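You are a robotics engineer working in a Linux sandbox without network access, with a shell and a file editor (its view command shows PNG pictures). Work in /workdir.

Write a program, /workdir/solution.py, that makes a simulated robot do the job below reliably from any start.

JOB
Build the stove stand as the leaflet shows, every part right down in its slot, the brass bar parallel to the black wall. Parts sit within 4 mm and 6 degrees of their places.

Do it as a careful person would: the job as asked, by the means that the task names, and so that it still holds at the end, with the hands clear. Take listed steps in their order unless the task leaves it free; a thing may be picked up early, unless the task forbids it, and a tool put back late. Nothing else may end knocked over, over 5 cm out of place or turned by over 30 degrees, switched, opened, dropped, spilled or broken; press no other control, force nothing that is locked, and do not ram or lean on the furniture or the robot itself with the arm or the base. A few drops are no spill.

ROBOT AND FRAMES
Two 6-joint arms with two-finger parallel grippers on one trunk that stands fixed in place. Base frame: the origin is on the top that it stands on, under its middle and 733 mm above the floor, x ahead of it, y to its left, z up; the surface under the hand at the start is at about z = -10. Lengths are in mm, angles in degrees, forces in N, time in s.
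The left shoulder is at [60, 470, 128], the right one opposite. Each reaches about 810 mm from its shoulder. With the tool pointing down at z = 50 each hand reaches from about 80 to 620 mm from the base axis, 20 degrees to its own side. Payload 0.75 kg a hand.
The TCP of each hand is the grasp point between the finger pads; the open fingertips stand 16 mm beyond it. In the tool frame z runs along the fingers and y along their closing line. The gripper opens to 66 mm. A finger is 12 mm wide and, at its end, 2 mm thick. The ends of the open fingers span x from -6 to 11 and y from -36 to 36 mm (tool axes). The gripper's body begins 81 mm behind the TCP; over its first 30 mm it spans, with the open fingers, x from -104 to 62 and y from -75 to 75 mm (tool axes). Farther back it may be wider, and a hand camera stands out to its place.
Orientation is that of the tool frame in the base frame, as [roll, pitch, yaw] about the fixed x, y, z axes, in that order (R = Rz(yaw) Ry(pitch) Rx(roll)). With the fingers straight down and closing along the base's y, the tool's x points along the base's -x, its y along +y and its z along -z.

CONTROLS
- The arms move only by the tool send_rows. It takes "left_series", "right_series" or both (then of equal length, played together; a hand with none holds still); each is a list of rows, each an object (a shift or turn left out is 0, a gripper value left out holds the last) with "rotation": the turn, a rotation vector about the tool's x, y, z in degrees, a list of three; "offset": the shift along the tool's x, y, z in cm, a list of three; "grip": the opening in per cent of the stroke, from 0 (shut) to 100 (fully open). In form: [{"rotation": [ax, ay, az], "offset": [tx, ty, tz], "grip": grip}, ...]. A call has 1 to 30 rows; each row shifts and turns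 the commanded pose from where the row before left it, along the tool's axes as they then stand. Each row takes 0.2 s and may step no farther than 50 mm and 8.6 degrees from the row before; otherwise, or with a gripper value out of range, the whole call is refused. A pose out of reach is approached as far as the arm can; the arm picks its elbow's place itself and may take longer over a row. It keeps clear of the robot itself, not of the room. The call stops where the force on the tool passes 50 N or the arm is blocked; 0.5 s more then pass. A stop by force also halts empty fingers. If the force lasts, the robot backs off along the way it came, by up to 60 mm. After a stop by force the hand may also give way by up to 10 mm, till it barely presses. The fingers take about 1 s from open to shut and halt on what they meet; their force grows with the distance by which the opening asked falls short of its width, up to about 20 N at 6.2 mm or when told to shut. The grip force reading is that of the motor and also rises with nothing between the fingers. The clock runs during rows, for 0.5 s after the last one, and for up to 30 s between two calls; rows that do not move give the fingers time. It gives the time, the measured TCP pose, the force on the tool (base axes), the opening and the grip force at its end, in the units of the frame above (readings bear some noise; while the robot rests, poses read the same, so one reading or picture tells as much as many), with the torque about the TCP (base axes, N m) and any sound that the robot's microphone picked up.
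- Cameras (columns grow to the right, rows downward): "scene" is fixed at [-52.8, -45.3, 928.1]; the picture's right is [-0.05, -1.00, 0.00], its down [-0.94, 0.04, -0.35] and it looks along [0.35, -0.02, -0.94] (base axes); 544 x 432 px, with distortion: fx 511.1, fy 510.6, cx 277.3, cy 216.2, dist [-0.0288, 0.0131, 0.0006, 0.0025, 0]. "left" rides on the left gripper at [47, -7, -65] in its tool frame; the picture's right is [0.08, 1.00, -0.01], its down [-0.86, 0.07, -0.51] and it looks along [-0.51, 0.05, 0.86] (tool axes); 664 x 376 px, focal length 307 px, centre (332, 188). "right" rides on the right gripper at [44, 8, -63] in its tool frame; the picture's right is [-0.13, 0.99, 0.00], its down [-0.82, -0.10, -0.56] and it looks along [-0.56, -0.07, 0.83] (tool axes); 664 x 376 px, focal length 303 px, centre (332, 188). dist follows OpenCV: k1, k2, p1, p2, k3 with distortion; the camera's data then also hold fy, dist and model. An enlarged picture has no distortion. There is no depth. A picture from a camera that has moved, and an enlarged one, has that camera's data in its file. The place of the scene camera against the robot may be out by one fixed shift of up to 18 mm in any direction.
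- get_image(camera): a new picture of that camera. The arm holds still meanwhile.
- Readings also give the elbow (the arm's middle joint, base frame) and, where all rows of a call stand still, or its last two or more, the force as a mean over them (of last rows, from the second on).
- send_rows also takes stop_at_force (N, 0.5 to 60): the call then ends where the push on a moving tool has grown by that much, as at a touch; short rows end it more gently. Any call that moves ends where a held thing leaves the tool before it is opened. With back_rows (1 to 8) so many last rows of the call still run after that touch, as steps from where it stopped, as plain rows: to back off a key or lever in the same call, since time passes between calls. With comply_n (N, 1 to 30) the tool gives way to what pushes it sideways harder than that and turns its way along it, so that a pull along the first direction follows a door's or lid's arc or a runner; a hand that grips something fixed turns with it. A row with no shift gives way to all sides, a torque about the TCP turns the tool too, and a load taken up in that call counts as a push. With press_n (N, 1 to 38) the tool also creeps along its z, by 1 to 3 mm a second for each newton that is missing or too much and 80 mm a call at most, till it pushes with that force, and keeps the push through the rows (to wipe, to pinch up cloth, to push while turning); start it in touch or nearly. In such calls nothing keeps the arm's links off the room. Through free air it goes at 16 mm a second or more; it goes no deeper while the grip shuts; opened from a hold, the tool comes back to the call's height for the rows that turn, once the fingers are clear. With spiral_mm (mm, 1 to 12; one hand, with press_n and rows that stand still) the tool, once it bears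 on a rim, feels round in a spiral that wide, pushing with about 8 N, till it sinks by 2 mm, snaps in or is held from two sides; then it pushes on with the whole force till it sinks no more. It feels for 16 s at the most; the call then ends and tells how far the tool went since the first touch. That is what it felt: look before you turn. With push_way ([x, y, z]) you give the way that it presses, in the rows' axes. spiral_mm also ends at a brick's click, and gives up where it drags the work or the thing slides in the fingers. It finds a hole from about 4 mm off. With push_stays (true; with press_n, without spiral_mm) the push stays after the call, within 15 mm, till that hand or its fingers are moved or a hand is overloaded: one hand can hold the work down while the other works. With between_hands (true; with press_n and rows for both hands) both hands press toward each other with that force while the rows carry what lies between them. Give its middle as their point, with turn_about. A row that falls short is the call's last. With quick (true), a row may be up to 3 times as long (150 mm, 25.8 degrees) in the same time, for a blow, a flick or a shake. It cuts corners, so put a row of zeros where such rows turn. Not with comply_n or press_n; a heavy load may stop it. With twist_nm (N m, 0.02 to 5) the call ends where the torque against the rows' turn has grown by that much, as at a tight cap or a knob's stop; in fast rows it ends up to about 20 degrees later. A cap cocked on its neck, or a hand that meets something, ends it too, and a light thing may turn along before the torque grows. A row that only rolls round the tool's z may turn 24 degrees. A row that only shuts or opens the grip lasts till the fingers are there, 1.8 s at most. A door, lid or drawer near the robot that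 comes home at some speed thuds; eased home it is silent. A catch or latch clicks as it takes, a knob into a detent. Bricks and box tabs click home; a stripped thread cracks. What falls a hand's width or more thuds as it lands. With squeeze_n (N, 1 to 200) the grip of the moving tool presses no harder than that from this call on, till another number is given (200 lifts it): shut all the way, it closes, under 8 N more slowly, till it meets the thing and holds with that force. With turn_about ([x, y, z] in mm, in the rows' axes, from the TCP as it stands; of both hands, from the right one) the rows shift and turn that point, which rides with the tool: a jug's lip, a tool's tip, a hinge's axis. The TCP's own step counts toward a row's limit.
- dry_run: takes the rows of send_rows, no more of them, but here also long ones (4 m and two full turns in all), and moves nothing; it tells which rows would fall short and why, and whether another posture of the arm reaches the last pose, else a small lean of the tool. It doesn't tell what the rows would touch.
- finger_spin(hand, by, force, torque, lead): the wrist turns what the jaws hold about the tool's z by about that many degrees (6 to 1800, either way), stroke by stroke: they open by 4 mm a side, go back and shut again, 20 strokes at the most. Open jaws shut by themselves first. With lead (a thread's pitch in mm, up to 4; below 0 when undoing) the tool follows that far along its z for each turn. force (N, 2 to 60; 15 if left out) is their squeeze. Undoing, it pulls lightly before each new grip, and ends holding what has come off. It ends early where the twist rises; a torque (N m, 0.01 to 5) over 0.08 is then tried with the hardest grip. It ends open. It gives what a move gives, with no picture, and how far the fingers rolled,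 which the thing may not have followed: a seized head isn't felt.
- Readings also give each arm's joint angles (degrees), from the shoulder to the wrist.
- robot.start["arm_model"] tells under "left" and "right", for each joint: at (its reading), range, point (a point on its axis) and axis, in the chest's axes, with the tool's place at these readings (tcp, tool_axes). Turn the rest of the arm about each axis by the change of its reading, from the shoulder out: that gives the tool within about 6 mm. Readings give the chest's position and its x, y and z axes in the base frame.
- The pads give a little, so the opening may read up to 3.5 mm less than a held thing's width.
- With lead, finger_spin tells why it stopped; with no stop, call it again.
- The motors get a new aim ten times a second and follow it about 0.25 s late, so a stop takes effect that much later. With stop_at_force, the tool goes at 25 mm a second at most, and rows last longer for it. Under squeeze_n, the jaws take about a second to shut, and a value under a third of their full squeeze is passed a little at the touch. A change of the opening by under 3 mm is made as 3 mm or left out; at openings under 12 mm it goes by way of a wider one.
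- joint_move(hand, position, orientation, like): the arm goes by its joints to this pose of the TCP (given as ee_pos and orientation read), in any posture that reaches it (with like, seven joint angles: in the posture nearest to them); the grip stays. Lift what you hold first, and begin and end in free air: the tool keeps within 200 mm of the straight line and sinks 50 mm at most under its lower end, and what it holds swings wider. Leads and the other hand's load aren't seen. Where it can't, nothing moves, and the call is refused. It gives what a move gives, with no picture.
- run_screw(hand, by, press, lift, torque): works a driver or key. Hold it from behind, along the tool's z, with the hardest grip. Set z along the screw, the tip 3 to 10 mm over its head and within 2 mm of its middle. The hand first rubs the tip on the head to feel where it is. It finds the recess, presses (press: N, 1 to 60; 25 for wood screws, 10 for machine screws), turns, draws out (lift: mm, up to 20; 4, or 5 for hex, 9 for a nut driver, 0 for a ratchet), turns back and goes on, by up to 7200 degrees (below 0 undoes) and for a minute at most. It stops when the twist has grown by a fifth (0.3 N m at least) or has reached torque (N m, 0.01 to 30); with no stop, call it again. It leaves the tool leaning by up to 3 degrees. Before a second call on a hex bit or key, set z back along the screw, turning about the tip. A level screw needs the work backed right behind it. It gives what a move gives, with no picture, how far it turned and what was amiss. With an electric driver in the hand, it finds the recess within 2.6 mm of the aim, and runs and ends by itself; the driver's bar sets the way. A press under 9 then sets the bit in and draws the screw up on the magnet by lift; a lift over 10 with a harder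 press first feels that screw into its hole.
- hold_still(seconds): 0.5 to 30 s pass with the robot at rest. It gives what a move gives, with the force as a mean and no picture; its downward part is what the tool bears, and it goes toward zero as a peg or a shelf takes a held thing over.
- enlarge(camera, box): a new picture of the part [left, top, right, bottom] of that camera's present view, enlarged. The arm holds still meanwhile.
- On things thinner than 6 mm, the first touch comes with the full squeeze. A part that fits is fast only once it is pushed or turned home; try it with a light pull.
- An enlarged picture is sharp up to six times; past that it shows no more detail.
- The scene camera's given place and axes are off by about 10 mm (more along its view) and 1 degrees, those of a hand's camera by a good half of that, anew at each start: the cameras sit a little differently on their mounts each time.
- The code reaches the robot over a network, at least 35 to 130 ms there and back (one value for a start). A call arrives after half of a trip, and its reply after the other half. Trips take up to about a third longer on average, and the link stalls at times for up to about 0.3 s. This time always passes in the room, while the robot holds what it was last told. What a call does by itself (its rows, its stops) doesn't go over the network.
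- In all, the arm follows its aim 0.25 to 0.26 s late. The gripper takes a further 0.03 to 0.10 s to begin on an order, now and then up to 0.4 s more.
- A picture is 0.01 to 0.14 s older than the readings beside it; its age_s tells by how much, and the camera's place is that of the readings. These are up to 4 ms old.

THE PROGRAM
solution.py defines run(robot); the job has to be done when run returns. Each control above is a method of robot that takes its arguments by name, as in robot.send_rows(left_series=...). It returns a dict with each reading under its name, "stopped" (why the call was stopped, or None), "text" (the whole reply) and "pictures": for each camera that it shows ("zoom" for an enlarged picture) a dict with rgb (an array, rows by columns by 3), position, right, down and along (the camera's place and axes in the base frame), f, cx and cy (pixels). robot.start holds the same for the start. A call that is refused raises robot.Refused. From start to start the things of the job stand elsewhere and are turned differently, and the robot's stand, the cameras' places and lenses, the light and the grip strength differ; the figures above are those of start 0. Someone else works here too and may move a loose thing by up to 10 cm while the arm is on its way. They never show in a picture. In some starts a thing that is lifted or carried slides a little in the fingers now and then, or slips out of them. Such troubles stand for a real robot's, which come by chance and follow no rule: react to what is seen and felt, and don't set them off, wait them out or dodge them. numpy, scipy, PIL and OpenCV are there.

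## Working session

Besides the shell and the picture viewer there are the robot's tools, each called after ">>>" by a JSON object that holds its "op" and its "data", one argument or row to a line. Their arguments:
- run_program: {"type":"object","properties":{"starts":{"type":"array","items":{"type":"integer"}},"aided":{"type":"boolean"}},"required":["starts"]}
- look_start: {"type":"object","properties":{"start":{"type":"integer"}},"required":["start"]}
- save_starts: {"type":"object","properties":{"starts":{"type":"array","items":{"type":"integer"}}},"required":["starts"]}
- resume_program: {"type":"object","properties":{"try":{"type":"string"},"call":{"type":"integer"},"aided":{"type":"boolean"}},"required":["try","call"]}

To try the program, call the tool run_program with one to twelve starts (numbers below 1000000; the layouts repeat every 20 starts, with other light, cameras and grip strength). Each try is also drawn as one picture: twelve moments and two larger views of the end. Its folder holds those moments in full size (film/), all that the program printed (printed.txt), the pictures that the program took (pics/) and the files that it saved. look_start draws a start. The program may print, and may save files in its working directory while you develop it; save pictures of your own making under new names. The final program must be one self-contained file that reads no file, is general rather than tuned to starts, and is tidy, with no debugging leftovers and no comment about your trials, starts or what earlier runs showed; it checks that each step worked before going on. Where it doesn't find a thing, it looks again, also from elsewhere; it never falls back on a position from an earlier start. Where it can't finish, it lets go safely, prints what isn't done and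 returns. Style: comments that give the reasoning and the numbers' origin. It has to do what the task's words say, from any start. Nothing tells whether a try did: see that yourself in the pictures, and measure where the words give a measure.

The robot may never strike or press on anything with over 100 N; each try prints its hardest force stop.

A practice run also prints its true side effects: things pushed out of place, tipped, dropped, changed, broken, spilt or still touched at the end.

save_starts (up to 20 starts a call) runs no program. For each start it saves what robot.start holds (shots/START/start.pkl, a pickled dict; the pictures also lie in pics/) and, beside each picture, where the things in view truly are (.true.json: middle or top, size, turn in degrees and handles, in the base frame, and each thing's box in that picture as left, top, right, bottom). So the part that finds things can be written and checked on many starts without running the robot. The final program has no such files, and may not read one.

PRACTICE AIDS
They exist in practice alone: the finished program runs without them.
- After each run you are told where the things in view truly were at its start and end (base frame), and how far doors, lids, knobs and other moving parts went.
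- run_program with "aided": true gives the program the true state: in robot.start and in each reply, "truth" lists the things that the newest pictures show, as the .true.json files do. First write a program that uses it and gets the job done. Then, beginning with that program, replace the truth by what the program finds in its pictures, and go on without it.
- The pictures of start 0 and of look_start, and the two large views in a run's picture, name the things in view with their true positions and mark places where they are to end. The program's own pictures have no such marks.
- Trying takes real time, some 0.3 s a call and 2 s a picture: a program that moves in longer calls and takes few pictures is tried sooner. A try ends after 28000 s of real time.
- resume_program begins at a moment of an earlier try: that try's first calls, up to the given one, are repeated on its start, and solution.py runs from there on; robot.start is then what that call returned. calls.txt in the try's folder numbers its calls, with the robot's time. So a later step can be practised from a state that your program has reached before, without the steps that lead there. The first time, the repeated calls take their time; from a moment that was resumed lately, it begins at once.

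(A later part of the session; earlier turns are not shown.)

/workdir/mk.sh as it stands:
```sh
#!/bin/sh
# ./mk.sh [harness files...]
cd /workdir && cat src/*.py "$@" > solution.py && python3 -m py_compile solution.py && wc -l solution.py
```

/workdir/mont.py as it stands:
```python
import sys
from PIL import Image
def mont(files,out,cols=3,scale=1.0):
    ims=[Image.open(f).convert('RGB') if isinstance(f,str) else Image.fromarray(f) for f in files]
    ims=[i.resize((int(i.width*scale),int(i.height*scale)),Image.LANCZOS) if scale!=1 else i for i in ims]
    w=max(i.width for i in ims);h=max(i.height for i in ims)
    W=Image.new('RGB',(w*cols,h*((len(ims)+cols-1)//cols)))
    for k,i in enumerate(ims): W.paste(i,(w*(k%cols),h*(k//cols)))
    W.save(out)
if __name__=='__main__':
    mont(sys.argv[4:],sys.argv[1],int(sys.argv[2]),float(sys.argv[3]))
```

>>> {"op": "run_program", "data": {
  "starts": [60,62,63,64,65,66,67,69,70,72,78,79],
  "aided": true
}}

```text
start 60: the program ran to its end; ended at 311 s after 161 calls; force stops 0; side effects: ss wall0 on the floor; ss wall1 on the floor; picture: runs/027_start60/film.png
truly, at the start (base frame, mm): cast foot middle [267.0, -64.0, 1.0], turned 10.0 degrees; grooved post middle [365.0, 222.0, 36.0], turned 96.0 degrees; grooved post middle [369.0, 178.0, 36.0], turned 96.0 degrees; grooved post middle [373.0, 135.0, 36.0], turned -172.0 degrees; grooved post middle [378.0, 91.0, 36.0], turned -82.0 degrees; vented wall middle [348.0, -411.0, 26.0], turned 164.0 degrees; vented wall middle [357.0, -379.0, 26.0], turned 164.0 degrees; vented wall middle [366.0, -347.0, 26.0], turned 164.0 degrees; port wall middle [375.0, -317.0, 26.0], turned 164.0 degrees; brass cross bar middle [394.0, -252.0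, 10.0], turned 164.0 degrees; steel cross bar middle [385.0, -283.0, 10.0], turned 164.0 degrees; leaflet middle [538.0, 54.0, 115.0], turned -91.0 degrees; post holder middle [371.0, 156.0, 0.0], turned -84.0 degrees; plate holder middle [371.0, -331.0, -1.0], turned -106.0 degrees
truly, at the end (base frame, mm): cast foot middle [267.0, -64.0, 1.0], turned 10.0 degrees; priming dish middle [171.0, 223.0, -3.0], turned 68.0 degrees; purple burner middle [170.0, 85.0, 6.0], turned 158.0 degrees; grooved post middle [365.0, 222.0, 36.0], turned 96.0 degrees; grooved post middle [369.0, 178.0, 36.0], turned 96.0 degrees; grooved post middle [373.0, 135.0, 36.0], turned -172.0 degrees; grooved post middle [378.0, 91.0, 36.0], turned -82.0 degrees; vented wall middle [362.0, -353.0, 26.0], turned 164.0 degrees; port wall middle [368.0, -337.0, 30.0], turned 164.0 degrees; brass cross bar middle [392.0, -256.0, 10.0], turned 164.0 degrees; steel cross bar middle [383.0, -287.0, 10.0], turned 164.0 degrees; plate holder middle [369.0, -335.0, -1.0], turned -106.0 degrees

start 62: the program ran to its end; ended at 223 s after 112 calls; force stops 0; side effects: ss wall0 on the floor; picture: runs/027_start62/film.png
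truly, at the start (base frame, mm): cast foot middle [270.0, 16.0, 8.0], turned 4.0 degrees; priming dish middle [509.0, 213.0, 4.0], turned -127.0 degrees; purple burner middle [225.0, 238.0, 15.0], turned 58.0 degrees; grooved post middle [392.0, 328.0, 50.0], turned -11.0 degrees; grooved post middle [376.0, 280.0, 50.0], turned 72.0 degrees; grooved post middle [360.0, 231.0, 50.0], turned 72.0 degrees; grooved post middle [345.0, 182.0, 50.0], turned 72.0 degrees; vented wall middle [266.0, -334.0, 38.0], turned -167.0 degrees; vented wall middle [258.0, -297.0, 38.0], turned -167.0 degrees; vented wall middle [249.0, -259.0, 38.0], turned -167.0 degrees; port wall middle [241.0, -223.0, 38.0], turned -167.0 degrees; brass cross bar middle [223.0, -145.0, 20.0], turned -167.0 degrees; steel cross bar middle [231.0, -183.0, 20.0], turned -167.0 degrees; post holder middle [368.0, 255.0, 7.0], turned -108.0 degrees; plate holder middle [245.0, -240.0, 6.0], turned -77.0 degrees; leaflet middle [575.0, -70.0, 128.0], turned -103.0 degrees
truly, at the end (base frame, mm): cast foot middle [270.0, 16.0, 8.0], turned 4.0 degrees; priming dish middle [509.0, 213.0, 4.0], turned -127.0 degrees; purple burner middle [225.0, 238.0, 15.0], turned 58.0 degrees; grooved post middle [392.0, 328.0, 50.0], turned -11.0 degrees; grooved post middle [376.0, 280.0, 50.0], turned 72.0 degrees; grooved post middle [360.0, 231.0, 50.0], turned 72.0 degrees; grooved post middle [345.0, 182.0, 50.0], turned 72.0 degrees; vented wall middle [258.0, -297.0, 38.0], turned -167.0 degrees; vented wall middle [249.0, -259.0, 38.0], turned -167.0 degrees; port wall middle [241.0, -223.0, 38.0], turned -167.0 degrees; brass cross bar middle [223.0, -145.0, 20.0], turned -167.0 degrees; steel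 cross bar middle [231.0, -183.0, 20.0], turned -167.0 degrees; plate holder middle [245.0, -240.0, 6.0], turned -77.0 degrees; leaflet middle [575.0, -70.0, 128.0], turned -103.0 degrees; post holder middle [368.0, 255.0, 7.0], turned -108.0 degrees

start 63: the program ran to its end; ended at 373 s after 181 calls; force stops 0; side effects: ss wall0 on the floor; ss wall1 on the floor; ss wall2 on the floor; ss wall3 on the floor; ss bar0 on the floor; ss bar0 was dropped, not set down; picture: runs/027_start63/film.png
truly, at the start (base frame, mm): cast foot middle [225.0, 63.0, 10.0], turned 76.0 degrees; priming dish middle [286.0, 240.0, 6.0], turned -148.0 degrees; purple burner middle [365.0, -65.0, 16.0], turned 161.0 degrees; grooved post middle [442.0, 282.0, 51.0], turned 58.0 degrees; grooved post middle [420.0, 236.0, 51.0], turned 149.0 degrees; grooved post middle [399.0, 190.0, 51.0], turned 65.0 degrees; grooved post middle [377.0, 144.0, 51.0], turned 161.0 degrees; vented wall middle [228.0, -330.0, 39.0], turned 166.0 degrees; vented wall middle [238.0, -292.0, 39.0], turned 166.0 degrees; vented wall middle [247.0, -255.0, 39.0], turned 166.0 degrees; port wall middle [257.0, -218.0, 39.0], turned 166.0 degrees; brass cross bar middle [276.0, -143.0, 21.0], turned 166.0 degrees; steel cross bar middle [267.0, -180.0, 21.0], turned 166.0 degrees; plate holder middle [252.0, -236.0, 8.0], turned -104.0 degrees; post holder middle [409.0, 213.0, 9.0], turned -115.0 degrees; leaflet middle [648.0, 28.0, 136.0], turned -112.0 degrees
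truly, at the end (base frame, mm): cast foot middle [225.0, 63.0, 10.0], turned 76.0 degrees; priming dish middle [286.0, 240.0, 6.0], turned -148.0 degrees; purple burner middle [365.0, -65.0, 16.0], turned 161.0 degrees; grooved post middle [442.0, 282.0, 51.0], turned 58.0 degrees; grooved post middle [420.0, 236.0, 51.0], turned 149.0 degrees; grooved post middle [399.0, 190.0, 51.0], turned 65.0 degrees; grooved post middle [377.0, 144.0, 51.0], turned 161.0 degrees; steel cross bar middle [269.0, -178.0, 19.0], turned 173.0 degrees; plate holder middle [250.0, -244.0, 8.0], turned -104.0 degrees

start 64: the program ran to its end; ended at 389 s after 193 calls; force stops 0; side effects: ss wall0 on the floor; ss wall1 on the floor; ss wall2 on the floor; ss wall3 on the floor; ss wall2 was dropped, not set down; picture: runs/027_start64/film.png
truly, at the start (base frame, mm): cast foot middle [233.0, 3.0, 3.0], turned -176.0 degrees; priming dish middle [430.0, 11.0, -1.0], turned -2.0 degrees; purple burner middle [227.0, 182.0, 8.0], turned -29.0 degrees; grooved post middle [328.0, 344.0, 41.0], turned 101.0 degrees; grooved post middle [337.0, 298.0, 41.0], turned 101.0 degrees; grooved post middle [346.0, 252.0, 41.0], turned -169.0 degrees; grooved post middle [354.0, 206.0, 41.0], turned 101.0 degrees; vented wall middle [246.0, -305.0, 30.0], turned 148.0 degrees; vented wall middle [264.0, -274.0, 30.0], turned 148.0 degrees; vented wall middle [283.0, -244.0, 30.0], turned -31.0 degrees; port wall middle [301.0, -215.0, 30.0], turned 148.0 degrees; brass cross bar middle [340.0, -153.0, 13.0], turned 148.0 degrees; steel cross bar middle [321.0, -183.0, 13.0], turned 148.0 degrees; plate holder middle [293.0, -229.0, 1.0], turned -122.0 degrees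; leaflet middle [579.0, -78.0, 124.0], turned -100.0 degrees; post holder middle [341.0, 275.0, 2.0], turned -79.0 degrees
truly, at the end (base frame, mm): cast foot middle [233.0, 3.0, 3.0], turned -176.0 degrees; priming dish middle [430.0, 11.0, -1.0], turned -2.0 degrees; purple burner middle [227.0, 182.0, 8.0], turned -29.0 degrees; grooved post middle [328.0, 344.0, 41.0], turned 101.0 degrees; grooved post middle [337.0, 298.0, 41.0], turned 101.0 degrees; grooved post middle [346.0, 252.0, 41.0], turned -169.0 degrees; grooved post middle [354.0, 206.0, 41.0], turned 101.0 degrees; brass cross bar middle [370.0, -73.0, -7.0], turned -142.0 degrees; steel cross bar middle [318.0, -188.0, 13.0], turned 148.0 degrees; post holder middle [341.0, 275.0, 2.0], turned -79.0 degrees; plate holder middle [290.0, -233.0, 1.0], turned -122.0 degrees; leaflet middle [579.0, -78.0, 124.0], turned -100.0 degrees

start 65: the program ran to its end; ended at 300 s after 151 calls; force stops 1, the hardest at 54 N; side effects: ss wall0 on the floor; ss wall1 on the floor; picture: runs/027_start65/film.png
truly, at the start (base frame, mm): cast foot middle [185.0, 61.0, 8.0], turned -69.0 degrees; priming dish middle [164.0, 254.0, 4.0], turned 169.0 degrees; purple burner middle [355.0, 39.0, 13.0], turned -81.0 degrees; grooved post middle [377.0, 327.0, 47.0], turned 77.0 degrees; grooved post middle [366.0, 280.0, 47.0], turned 77.0 degrees; grooved post middle [355.0, 233.0, 47.0], turned 77.0 degrees; grooved post middle [344.0, 186.0, 47.0], turned 161.0 degrees; vented wall middle [267.0, -311.0, 36.0], turned 166.0 degrees; vented wall middle [276.0, -276.0, 36.0], turned 166.0 degrees; vented wall middle [285.0, -240.0, 36.0], turned 166.0 degrees; port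 wall middle [294.0, -205.0, 36.0], turned 166.0 degrees; brass cross bar middle [312.0, -134.0, 18.0], turned 166.0 degrees; steel cross bar middle [303.0, -169.0, 18.0], turned 166.0 degrees; plate holder middle [289.0, -222.0, 6.0], turned -104.0 degrees; post holder middle [360.0, 257.0, 7.0], turned -103.0 degrees; leaflet middle [586.0, 136.0, 125.0], turned -93.0 degrees
truly, at the end (base frame, mm): cast foot middle [185.0, 61.0, 8.0], turned -69.0 degrees; priming dish middle [164.0, 254.0, 4.0], turned 169.0 degrees; purple burner middle [355.0, 39.0, 13.0], turned -81.0 degrees; grooved post middle [377.0, 327.0, 47.0], turned 77.0 degrees; grooved post middle [366.0, 280.0, 47.0], turned 77.0 degrees; grooved post middle [355.0, 233.0, 47.0], turned 77.0 degrees; grooved post middle [344.0, 186.0, 47.0], turned 161.0 degrees; vented wall middle [288.0, -222.0, 40.0], turned 166.0 degrees; port wall middle [295.0, -204.0, 36.0], turned 166.0 degrees; brass cross bar middle [312.0, -135.0, 18.0], turned 166.0 degrees; steel cross bar middle [303.0, -171.0, 18.0], turned 166.0 degrees; plate holder middle [289.0, -224.0, 6.0], turned -104.0 degrees; leaflet middle [586.0, 136.0, 125.0], turned -93.0 degrees

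start 66: the program ran to its end; ended at 270 s after 147 calls; force stops 0; side effects: ss wall2 on the floor; picture: runs/027_start66/film.png
truly, at the start (base frame, mm): cast foot middle [276.0, 18.0, 5.0], turned 22.0 degrees; priming dish middle [388.0, 102.0, 1.0], turned 10.0 degrees; purple burner middle [150.0, 275.0, 11.0], turned -116.0 degrees; grooved post middle [348.0, 326.0, 46.0], turned 104.0 degrees; grooved post middle [360.0, 277.0, 46.0], turned 104.0 degrees; grooved post middle [373.0, 228.0, 46.0], turned 104.0 degrees; grooved post middle [385.0, 178.0, 46.0], turned -161.0 degrees; vented wall middle [414.0, -363.0, 34.0], turned -143.0 degrees; vented wall middle [391.0, -331.0, 34.0], turned -143.0 degrees; vented wall middle [368.0, -300.0, 34.0], turned -143.0 degrees; port wall middle [345.0, -269.0, 34.0], turned -143.0 degrees; brass cross bar middle [299.0, -207.0, 16.0], turned -143.0 degrees; steel cross bar middle [322.0, -238.0, 16.0], turned -143.0 degrees; plate holder middle [356.0, -285.0, 3.0], turned -53.0 degrees; post holder middle [366.0, 252.0, 4.0], turned -76.0 degrees; leaflet middle [699.0, -8.0, 140.0], turned -77.0 degrees
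truly, at the end (base frame, mm): cast foot middle [276.0, 18.0, 5.0], turned 22.0 degrees; priming dish middle [388.0, 102.0, 1.0], turned 10.0 degrees; purple burner middle [150.0, 275.0, 11.0], turned -116.0 degrees; grooved post middle [348.0, 326.0, 46.0], turned 104.0 degrees; grooved post middle [360.0, 277.0, 46.0], turned 104.0 degrees; grooved post middle [373.0, 228.0, 46.0], turned 104.0 degrees; grooved post middle [385.0, 178.0, 46.0], turned -161.0 degrees; vented wall middle [414.0, -360.0, 34.0], turned -144.0 degrees; vented wall middle [391.0, -332.0, 34.0], turned -144.0 degrees; port wall middle [345.0, -270.0, 34.0], turned -144.0 degrees; brass cross bar middle [299.0, -208.0, 16.0], turned -144.0 degrees; steel cross bar middle [322.0, -239.0, 16.0], turned -144.0 degrees; post holder middle [366.0, 252.0, 4.0], turned -76.0 degrees; plate holder middle [357.0, -286.0, 3.0], turned -54.0 degrees; leaflet middle [699.0, -8.0, 140.0], turned -77.0 degrees

start 67: the program ran to its end; ended at 330 s after 165 calls; force stops 0; side effects: ss wall0 on the floor; ss wall1 on the floor; picture: runs/027_start67/film.png
truly, at the start (base frame, mm): cast foot middle [193.0, -54.0, 11.0], turned -167.0 degrees; priming dish middle [317.0, 187.0, 6.0], turned -123.0 degrees; purple burner middle [576.0, 395.0, 17.0], turned -70.0 degrees; grooved post middle [452.0, 181.0, 54.0], turned 104.0 degrees; grooved post middle [470.0, 130.0, 54.0], turned 110.0 degrees; grooved post middle [489.0, 80.0, 54.0], turned -63.0 degrees; grooved post middle [508.0, 29.0, 54.0], turned 110.0 degrees; vented wall middle [425.0, -332.0, 42.0], turned 5.0 degrees; vented wall middle [421.0, -291.0, 42.0], turned -174.0 degrees; vented wall middle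 [417.0, -250.0, 42.0], turned -174.0 degrees; port wall middle [413.0, -209.0, 42.0], turned -174.0 degrees; brass cross bar middle [405.0, -128.0, 22.0], turned -174.0 degrees; steel cross bar middle [409.0, -168.0, 22.0], turned 6.0 degrees; plate holder middle [415.0, -230.0, 8.0], turned -84.0 degrees; post holder middle [480.0, 105.0, 9.0], turned -70.0 degrees; leaflet middle [673.0, -62.0, 131.0], turned -100.0 degrees
truly, at the end (base frame, mm): cast foot middle [193.0, -54.0, 11.0], turned -167.0 degrees; priming dish middle [317.0, 187.0, 6.0], turned -123.0 degrees; grooved post middle [452.0, 181.0, 54.0], turned 104.0 degrees; grooved post middle [470.0, 130.0, 54.0], turned 110.0 degrees; grooved post middle [489.0, 80.0, 54.0], turned -63.0 degrees; grooved post middle [508.0, 29.0, 54.0], turned 110.0 degrees; vented wall middle [418.0, -248.0, 42.0], turned -175.0 degrees; port wall middle [255.0, -147.0, 17.0], turned -39.0 degrees; brass cross bar middle [405.0, -129.0, 22.0], turned -175.0 degrees; steel cross bar middle [409.0, -170.0, 22.0], turned 6.0 degrees; plate holder middle [415.0, -231.0, 8.0], turned -85.0 degrees; post holder middle [480.0, 105.0, 9.0], turned -70.0 degrees; leaflet middle [673.0, -62.0, 131.0], turned -100.0 degrees

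start 69: the program ran to its end; ended at 300 s after 151 calls; force stops 0; side effects: ss wall0 on the floor; ss wall1 on the floor; the hand isn't clear of ss wall2; picture: runs/027_start69/film.png
truly, at the start (base frame, mm): cast foot middle [213.0, 0.0, 11.0], turned -172.0 degrees; priming dish middle [361.0, -4.0, 7.0], turned -85.0 degrees; purple burner middle [267.0, 259.0, 16.0], turned -92.0 degrees; grooved post middle [398.0, 334.0, 48.0], turned 87.0 degrees; grooved post middle [396.0, 288.0, 48.0], turned 87.0 degrees; grooved post middle [393.0, 242.0, 48.0], turned 87.0 degrees; grooved post middle [391.0, 196.0, 48.0], turned 87.0 degrees; vented wall middle [306.0, -317.0, 37.0], turned -168.0 degrees; vented wall middle [298.0, -283.0, 37.0], turned -168.0 degrees; vented wall middle [291.0, -249.0, 37.0], turned -168.0 degrees; port wall middle [284.0, -216.0, 37.0], turned -168.0 degrees; brass cross bar middle [269.0, -146.0, 21.0], turned -168.0 degrees; steel cross bar middle [276.0, -181.0, 21.0], turned -168.0 degrees; post holder middle [395.0, 265.0, 10.0], turned -93.0 degrees; plate holder middle [287.0, -232.0, 9.0], turned -78.0 degrees; leaflet middle [558.0, -17.0, 130.0], turned -95.0 degrees
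truly, at the end (base frame, mm): cast foot middle [213.0, 0.0, 11.0], turned -172.0 degrees; priming dish middle [361.0, -4.0, 7.0], turned -85.0 degrees; purple burner middle [267.0, 259.0, 16.0], turned -92.0 degrees; grooved post middle [398.0, 334.0, 48.0], turned 87.0 degrees; grooved post middle [396.0, 288.0, 48.0], turned 87.0 degrees; grooved post middle [393.0, 242.0, 48.0], turned 87.0 degrees; grooved post middle [391.0, 196.0, 48.0], turned 87.0 degrees; vented wall middle [285.0, -223.0, 42.0], turned -168.0 degrees; port wall middle [283.0, -204.0, 37.0], turned -168.0 degrees; brass cross bar middle [268.0, -138.0, 21.0], turned -168.0 degrees; steel cross bar middle [275.0, -172.0, 21.0], turned -168.0 degrees; plate holder middle [286.0, -224.0, 9.0], turned -78.0 degrees; post holder middle [395.0, 265.0, 10.0], turned -93.0 degrees; leaflet middle [558.0, -17.0, 130.0], turned -95.0 degrees

start 70: the program ran to its end; ended at 340 s after 177 calls; force stops 0; side effects: ss wall0 on the floor; ss wall1 on the floor; ss wall2 on the floor; picture: runs/027_start70/film.png
truly, at the start (base frame, mm): cast foot middle [285.0, -26.0, 6.0], turned -69.0 degrees; priming dish middle [157.0, 220.0, 2.0], turned 36.0 degrees; purple burner middle [120.0, 23.0, 11.0], turned 19.0 degrees; grooved post middle [367.0, 311.0, 42.0], turned 79.0 degrees; grooved post middle [362.0, 267.0, 42.0], turned 83.0 degrees; grooved post middle [357.0, 223.0, 42.0], turned 83.0 degrees; grooved post middle [351.0, 178.0, 42.0], turned 83.0 degrees; vented wall middle [144.0, -344.0, 32.0], turned -179.0 degrees; vented wall middle [143.0, -311.0, 32.0], turned -179.0 degrees; vented wall middle [142.0, -277.0, 32.0], turned -179.0 degrees;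 port wall middle [141.0, -244.0, 32.0], turned -179.0 degrees; brass cross bar middle [140.0, -175.0, 15.0], turned -179.0 degrees; steel cross bar middle [140.0, -209.0, 15.0], turned -179.0 degrees; leaflet middle [512.0, -115.0, 118.0], turned -101.0 degrees; post holder middle [359.0, 245.0, 5.0], turned -97.0 degrees; plate holder middle [142.0, -260.0, 4.0], turned -89.0 degrees
truly, at the end (base frame, mm): cast foot middle [285.0, -26.0, 6.0], turned -69.0 degrees; priming dish middle [157.0, 220.0, 2.0], turned 36.0 degrees; purple burner middle [120.0, 23.0, 11.0], turned 19.0 degrees; grooved post middle [367.0, 311.0, 42.0], turned 79.0 degrees; grooved post middle [362.0, 267.0, 42.0], turned 83.0 degrees; grooved post middle [357.0, 223.0, 42.0], turned 83.0 degrees; grooved post middle [351.0, 178.0, 42.0], turned 83.0 degrees; port wall middle [136.0, -231.0, 21.0], turned -176.0 degrees; brass cross bar middle [163.0, -125.0, -4.0], turned -176.0 degrees; steel cross bar middle [141.0, -207.0, 15.0], turned -178.0 degrees; plate holder middle [142.0, -258.0, 4.0], turned -88.0 degrees; post holder middle [359.0, 245.0, 5.0], turned -97.0 degrees; leaflet middle [512.0, -115.0, 118.0], turned -101.0 degrees

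start 72: the program ran to its end; ended at 318 s after 166 calls; force stops 0; side effects: ss wall0 on the floor; ss wall1 on the floor; picture: runs/027_start72/film.png
truly, at the start (base frame, mm): cast foot middle [240.0, 3.0, 4.0], turned 105.0 degrees; priming dish middle [-50.0, 280.0, 1.0], turned 109.0 degrees; purple burner middle [107.0, -4.0, 10.0], turned -16.0 degrees; grooved post middle [226.0, 343.0, 42.0], turned 93.0 degrees; grooved post middle [229.0, 297.0, 42.0], turned 93.0 degrees; grooved post middle [231.0, 250.0, 42.0], turned -81.0 degrees; grooved post middle [234.0, 204.0, 42.0], turned 93.0 degrees; vented wall middle [374.0, -293.0, 31.0], turned -152.0 degrees; vented wall middle [357.0, -262.0, 31.0], turned -152.0 degrees; vented wall middle [340.0, -231.0, 31.0], turned -152.0 degrees; port wall middle [324.0, -201.0, 31.0], turned -152.0 degrees; brass cross bar middle [290.0, -137.0, 15.0], turned -152.0 degrees; steel cross bar middle [307.0, -169.0, 15.0], turned -152.0 degrees; plate holder middle [332.0, -215.0, 3.0], turned -62.0 degrees; leaflet middle [474.0, 98.0, 125.0], turned -75.0 degrees; post holder middle [230.0, 274.0, 3.0], turned -87.0 degrees
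truly, at the end (base frame, mm): cast foot middle [240.0, 3.0, 4.0], turned 105.0 degrees; priming dish middle [-50.0, 280.0, 1.0], turned 109.0 degrees; purple burner middle [107.0, -4.0, 10.0], turned -16.0 degrees; grooved post middle [226.0, 343.0, 42.0], turned 93.0 degrees; grooved post middle [229.0, 297.0, 42.0], turned 93.0 degrees; grooved post middle [231.0, 250.0, 42.0], turned -81.0 degrees; grooved post middle [234.0, 204.0, 42.0], turned 93.0 degrees; vented wall middle [340.0, -235.0, 31.0], turned -152.0 degrees; port wall middle [235.0, -257.0, 5.0], turned -151.0 degrees; brass cross bar middle [289.0, -139.0, 15.0], turned -152.0 degrees; steel cross bar middle [306.0, -171.0, 15.0], turned -152.0 degrees; leaflet middle [474.0, 98.0, 125.0], turned -75.0 degrees; post holder middle [230.0, 274.0, 3.0], turned -87.0 degrees; plate holder middle [331.0, -217.0, 3.0], turned -62.0 degrees

start 78: the program ran to its end; ended at 283 s after 151 calls; force stops 0; side effects: ss wall0 on the floor; picture: runs/027_start78/film.png
truly, at the start (base frame, mm): cast foot middle [297.0, 5.0, 7.0], turned 167.0 degrees; priming dish middle [219.0, 399.0, 3.0], turned -112.0 degrees; purple burner middle [107.0, 228.0, 12.0], turned -51.0 degrees; grooved post middle [369.0, 271.0, 44.0], turned 157.0 degrees; grooved post middle [350.0, 230.0, 44.0], turned 68.0 degrees; grooved post middle [331.0, 189.0, 44.0], turned 65.0 degrees; grooved post middle [311.0, 147.0, 44.0], turned 65.0 degrees; vented wall middle [281.0, -305.0, 33.0], turned -168.0 degrees; vented wall middle [274.0, -272.0, 33.0], turned -168.0 degrees; vented wall middle [267.0, -238.0, 33.0], turned -168.0 degrees; port wall middle [261.0, -206.0, 33.0], turned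 -168.0 degrees; brass cross bar middle [247.0, -136.0, 17.0], turned -168.0 degrees; steel cross bar middle [254.0, -170.0, 17.0], turned -168.0 degrees; post holder middle [340.0, 209.0, 6.0], turned -115.0 degrees; plate holder middle [264.0, -221.0, 5.0], turned -78.0 degrees; leaflet middle [586.0, 133.0, 120.0], turned -88.0 degrees
truly, at the end (base frame, mm): cast foot middle [297.0, 5.0, 7.0], turned 167.0 degrees; priming dish middle [219.0, 399.0, 3.0], turned -112.0 degrees; purple burner middle [107.0, 228.0, 12.0], turned -51.0 degrees; grooved post middle [369.0, 271.0, 44.0], turned 157.0 degrees; grooved post middle [350.0, 230.0, 44.0], turned 68.0 degrees; grooved post middle [331.0, 189.0, 44.0], turned 65.0 degrees; grooved post middle [311.0, 147.0, 44.0], turned 65.0 degrees; vented wall middle [426.0, -10.0, -3.0], turned 52.0 degrees; vented wall middle [263.0, -245.0, 40.0], turned -168.0 degrees; port wall middle [261.0, -209.0, 33.0], turned -169.0 degrees; brass cross bar middle [247.0, -140.0, 17.0], turned -169.0 degrees; steel cross bar middle [254.0, -174.0, 17.0], turned -169.0 degrees; post holder middle [340.0, 209.0, 6.0], turned -115.0 degrees; leaflet middle [586.0, 133.0, 120.0], turned -88.0 degrees; plate holder middle [264.0, -224.0, 5.0], turned -79.0 degrees

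start 79: the program ran to its end; ended at 252 s after 137 calls; force stops 0; side effects: ss wall0 on the floor; picture: runs/027_start79/film.png
truly, at the start (base frame, mm): cast foot middle [331.0, 6.0, 7.0], turned 158.0 degrees; priming dish middle [180.0, 70.0, 3.0], turned 142.0 degrees; purple burner middle [318.0, 395.0, 13.0], turned 136.0 degrees; grooved post middle [376.0, 308.0, 47.0], turned 89.0 degrees; grooved post middle [376.0, 258.0, 47.0], turned -177.0 degrees; grooved post middle [375.0, 209.0, 47.0], turned 89.0 degrees; grooved post middle [374.0, 159.0, 47.0], turned 89.0 degrees; vented wall middle [261.0, -337.0, 36.0], turned -170.0 degrees; vented wall middle [255.0, -300.0, 36.0], turned -170.0 degrees; vented wall middle [248.0, -263.0, 36.0], turned -170.0 degrees; port wall middle [242.0, -227.0, 36.0], turned -170.0 degrees; brass cross bar middle [228.0, -151.0, 18.0], turned -170.0 degrees; steel cross bar middle [235.0, -188.0, 18.0], turned -170.0 degrees; plate holder middle [245.0, -244.0, 5.0], turned -80.0 degrees; post holder middle [375.0, 234.0, 6.0], turned -91.0 degrees; leaflet middle [596.0, -36.0, 131.0], turned -83.0 degrees
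truly, at the end (base frame, mm): cast foot middle [331.0, 6.0, 7.0], turned 158.0 degrees; priming dish middle [180.0, 70.0, 3.0], turned 142.0 degrees; purple burner middle [318.0, 395.0, 13.0], turned 136.0 degrees; grooved post middle [376.0, 308.0, 47.0], turned 89.0 degrees; grooved post middle [376.0, 258.0, 47.0], turned -177.0 degrees; grooved post middle [375.0, 209.0, 47.0], turned 89.0 degrees; grooved post middle [374.0, 159.0, 47.0], turned 89.0 degrees; vented wall middle [253.0, -270.0, 41.0], turned -170.0 degrees; vented wall middle [250.0, -251.0, 36.0], turned -170.0 degrees; port wall middle [244.0, -219.0, 36.0], turned -170.0 degrees; brass cross bar middle [231.0, -142.0, 18.0], turned -170.0 degrees; steel cross bar middle [237.0, -179.0, 18.0], turned -170.0 degrees; plate holder middle [247.0, -235.0, 5.0], turned -80.0 degrees; post holder middle [375.0, 234.0, 6.0], turned -91.0 degrees; leaflet middle [596.0, -36.0, 131.0], turned -83.0 degrees
```

```bash
cd /workdir && grep -H TESTDROP runs/027_*/log.txt | sed 's/runs.027_start//;s/.log.txt//' | tr '\n' ';' ; python3 mont.py /tmp/m1.png 4 0.56 runs/027_start*/drop*.png
```

```text
60:[119] TESTDROP [ 376.26 -347.12   83.86];60:[146] TESTDROP [ 385.37 -320.21  131.88];63:[165] TESTDROP [ 257.79 -180.81   79.39];64:[151] TESTDROP [ 340.4  -118.29   93.84];64:[178] TESTDROP [ 328.36 -145.7   100.48];65:[120] TESTDROP [ 276.01 -247.92  135.35];66:[106] TESTDROP [ 390.01 -327.17   95.17];66:[132] TESTDROP [ 409.59 -353.28  146.32];67:[122] TESTDROP [ 415.81 -251.4   193.8 ];67:[149] TESTDROP [ 324.01 -128.87  168.69];69:[122] TESTDROP [ 281.58 -174.14  168.72];70:[134] TESTDROP [ 144.29 -241.38   97.82];70:[162] TESTDROP [ 188.88 -114.59  101.41];72:[124] TESTDROP [ 332.6  -233.65   88.44];72:[151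] TESTDROP [ 299.31 -145.69  163.29];78:[109] TESTDROP [338.38 -83.92 189.85];78:[136] TESTDROP [ 272.57 -218.54  158.91];79:[106] TESTDROP [ 273.62 -278.84  169.63];
```

View /tmp/m1.png

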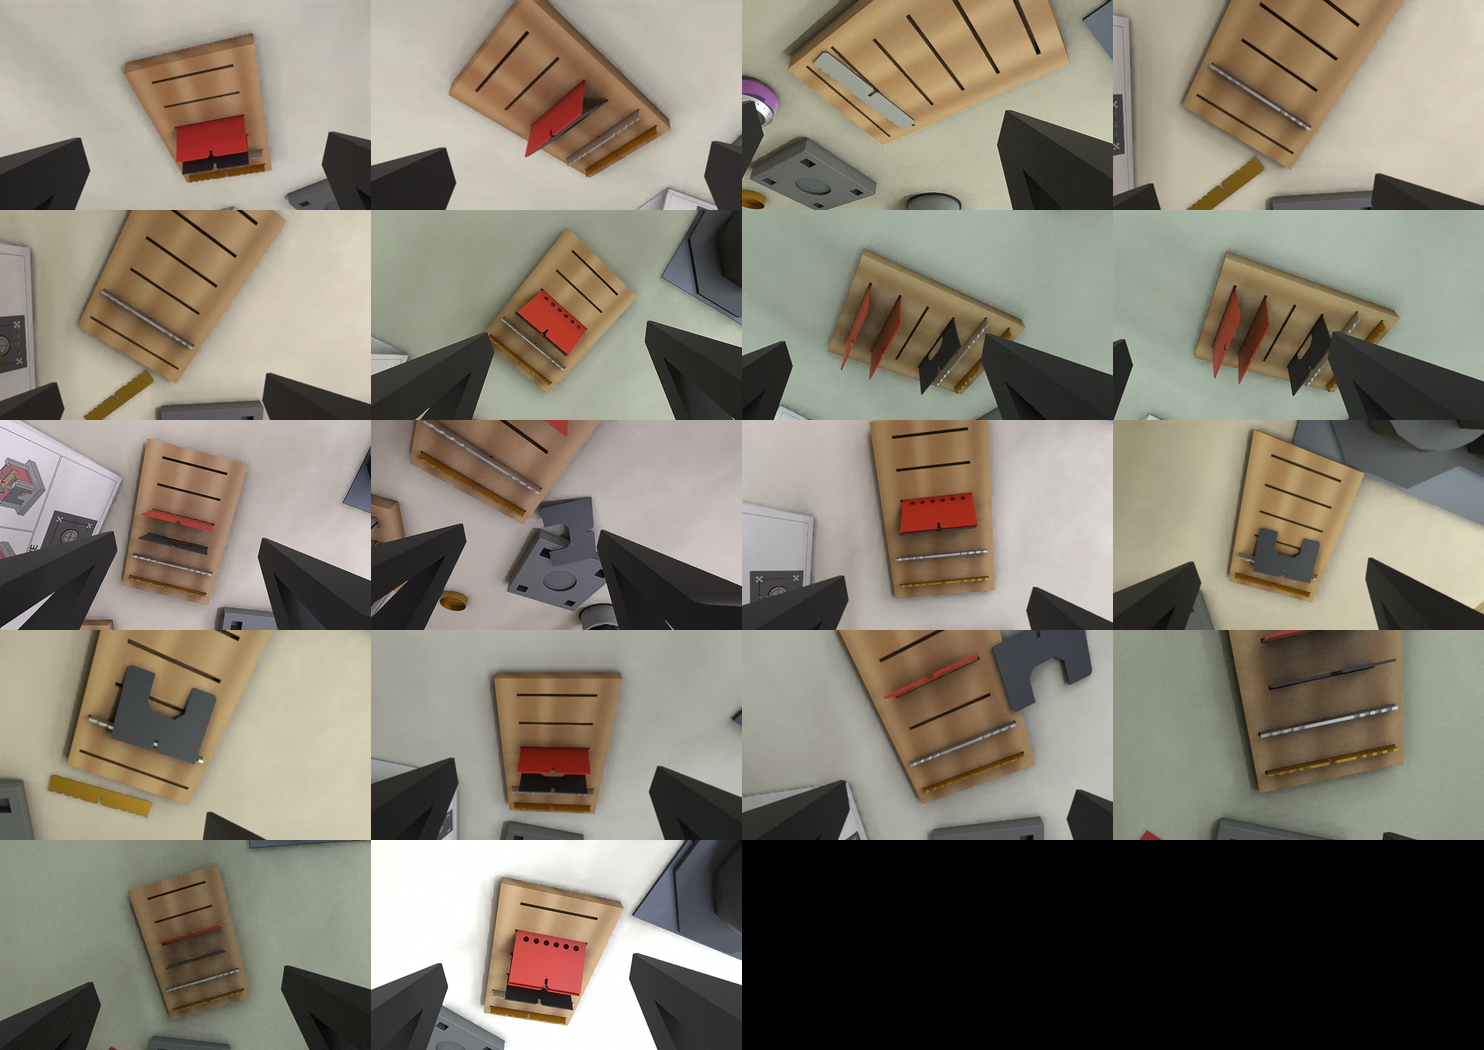

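```bash
cd /workdir && mkdir -p old/src026 && cp src/* old/src026/ && ./mk.sh dev/h0.py && cat src/g_drag.py
```

```text
2020 solution.py


# ---------------------------------------------------------------- sliding the foot

Drag = namedtuple("Drag", "stretch lever arm socket path")
EASY_REACH = 580        # from the shoulder to the wrist, with the elbow still bent by 36 degrees


def stretch(scene, foot, steps):
    """By how many mm the farthest of some seats overtaxes the arm that fetches its part."""
    result, pitch = -np.inf, 20 * DEG
    for name, seat in steps:
        part = scene.supply(name)[0]
        arm = scene.nearest_arm(part.pose()[:3, 3])
        top = apply(foot @ seat, (part.entry() + part.height + 10) * Z)
        ways = np.array([(foot @ seat @ R)[:3, 0] for R in part.turns])
        wrists = top + arm.links[2] * (np.cos(pitch) * Z + np.sin(pitch) * ways)
        result = max(result, norm(wrists - arm.shoulder, axis=1).min() - EASY_REACH)
    return result


def hook(arm, point):
    """The tool's pose with the shut fingers' tips at a point."""
    T = arm.within_reach(pose(point) @ turn(Z, arm.bearing(point)) @ DOWN, 0.3)
    return T @ pose(-FINGERTIP)


def leverage(arm, point, way):
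    """The lever by which a pull at a point loads the arm's weak first joint."""
    radius, T = (point - arm.shoulder) * (1, 1, 0), hook(arm, point)
    if arm.strain(shift(z=50) @ T) > 0.9 or -T[2, 2] < np.cos(30 * DEG):
        return np.inf
    # Pushing outward makes the hand bear down on the foot, which is worse than any lever.
    return abs(np.cross(radius, way)[2]) if radius @ way < 0 else norm(radius) + radius @ way


def possible_drags(scene, steps):
    """The straight pulls at a socket that keep the foot clear of everything."""
    s, start, obstacles = scene.scale, scene.foot.pose(), scene.obstacles(scene.foot)
    outline = bulk(rectangle(75 * s, 75 * s, 5), rectangle(75 * s, 75 * s, 12))
    margin = min(15, distance(outline.at(start), obstacles) - 1)
    for (i, j), R in product(CORNERS, turns(24)):
        # The fingers' wedge goes 11 mm into a socket.
        socket = np.array([i * SOCKET_OFFSET, j * SOCKET_OFFSET, FOOT_TOP - 11]) * s
        step, path = 10 * R[:3, 0], [start]
        loads = [leverage(arm, apply(start, socket), R[:3, 0]) for arm in scene.arms]
        while len(path) < 20:
            # A flat thing that is pulled at one point swings round behind it like a trailer.
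            # Pushed, it would swerve to either side.
            point = apply(path[-1], socket)
            lever = (point - path[-1][:3, 3]) * (1, 1, 0)
            swing = np.cross(lever, step)[2] / ((90 * s) ** 2 + lever @ lever)
            path = path + [pose(step) @ about(point, turn(Z, swing)) @ path[-1]]
            if lever @ step < -200 or distance(outline.at(path[-1]), obstacles) < margin:
                break
            yield Drag(max(stretch(scene, path[-1], steps), -12), min(loads),
                       scene.arms[np.argmin(loads)], socket, path)


def drag_foot(scene, arm, socket, path):
    """Pulls the foot through some poses, and tells whether the arm was strong enough."""
    foot = scene.foot
    scene.travel(arm, shift(z=50) @ hook(arm, apply(path[0], socket)))
    arm.open_to(STROKE)
    locate(scene, arm, foot)
    hooks = [hook(arm, apply(foot.pose() @ inv(path[0]) @ T, socket)) for T in path]
    arm.open_to(0)
    arm.reach(shift(z=17) @ hooks[0])
    arm.align(shift(z=17) @ hooks[0], FINGERTIP, lambda: norm((arm.pose() - hooks[0])[:2, 3]) / 2)
    arm.nudge((hooks[0] - arm.pose())[2, 3] * Z)
    came = arm.drag(hooks[1:])
    tip = apply(arm.pose(), FINGERTIP)
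    end = min(path, key=lambda T: norm(apply(T, socket) - tip))
    foot.put(pose((tip - apply(end, socket)) * (1, 1, 0)) @ end)
    arm.lift(55)
    scene.face(arm, foot.pose()[:3, 3])
    arm.open_to(STROKE)
    view = scene.look(arm, [foot], 40)
    fit = max((scene.fit(foot, spread(6, 6, 2, .4, .4, 5), [view],
                         about(tip, turn(Z, swing * DEG)) @ foot.pose())
               for swing in range(-24, 25, 12)), key=lambda fit: fit.support)
    if fit.support < FOUND:
        raise scene.lose(foot)
    foot.put(fit.pose)
    return came


def bring_foot_in_reach(scene, steps):
    """Slides the foot, which is too heavy to lift, till the arms can do some steps on it."""
    bearable = 700
    for _ in range(8):
        now = stretch(scene, scene.foot.pose(), steps)
        note("stretch", now)
        if now < 8:
            return
        drags = [drag for drag in possible_drags(scene, steps)
                 if drag.stretch < now - 7 and drag.lever < bearable]
        if not drags:
            return
        drag = min(drags, key=lambda drag: drag.stretch + len(drag.path) / 2 + drag.lever / 30)
        note("DRAG", now, drag.stretch, drag.lever, drag.arm.side, drag.socket, d6(inv(drag.path[0]) @ drag.path[-1]))
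        # The forecast is rough, so look again after 80 mm.
        if not drag_foot(scene, drag.arm, drag.socket, drag.path[:9]):
            bearable = 0.7 * drag.lever
```

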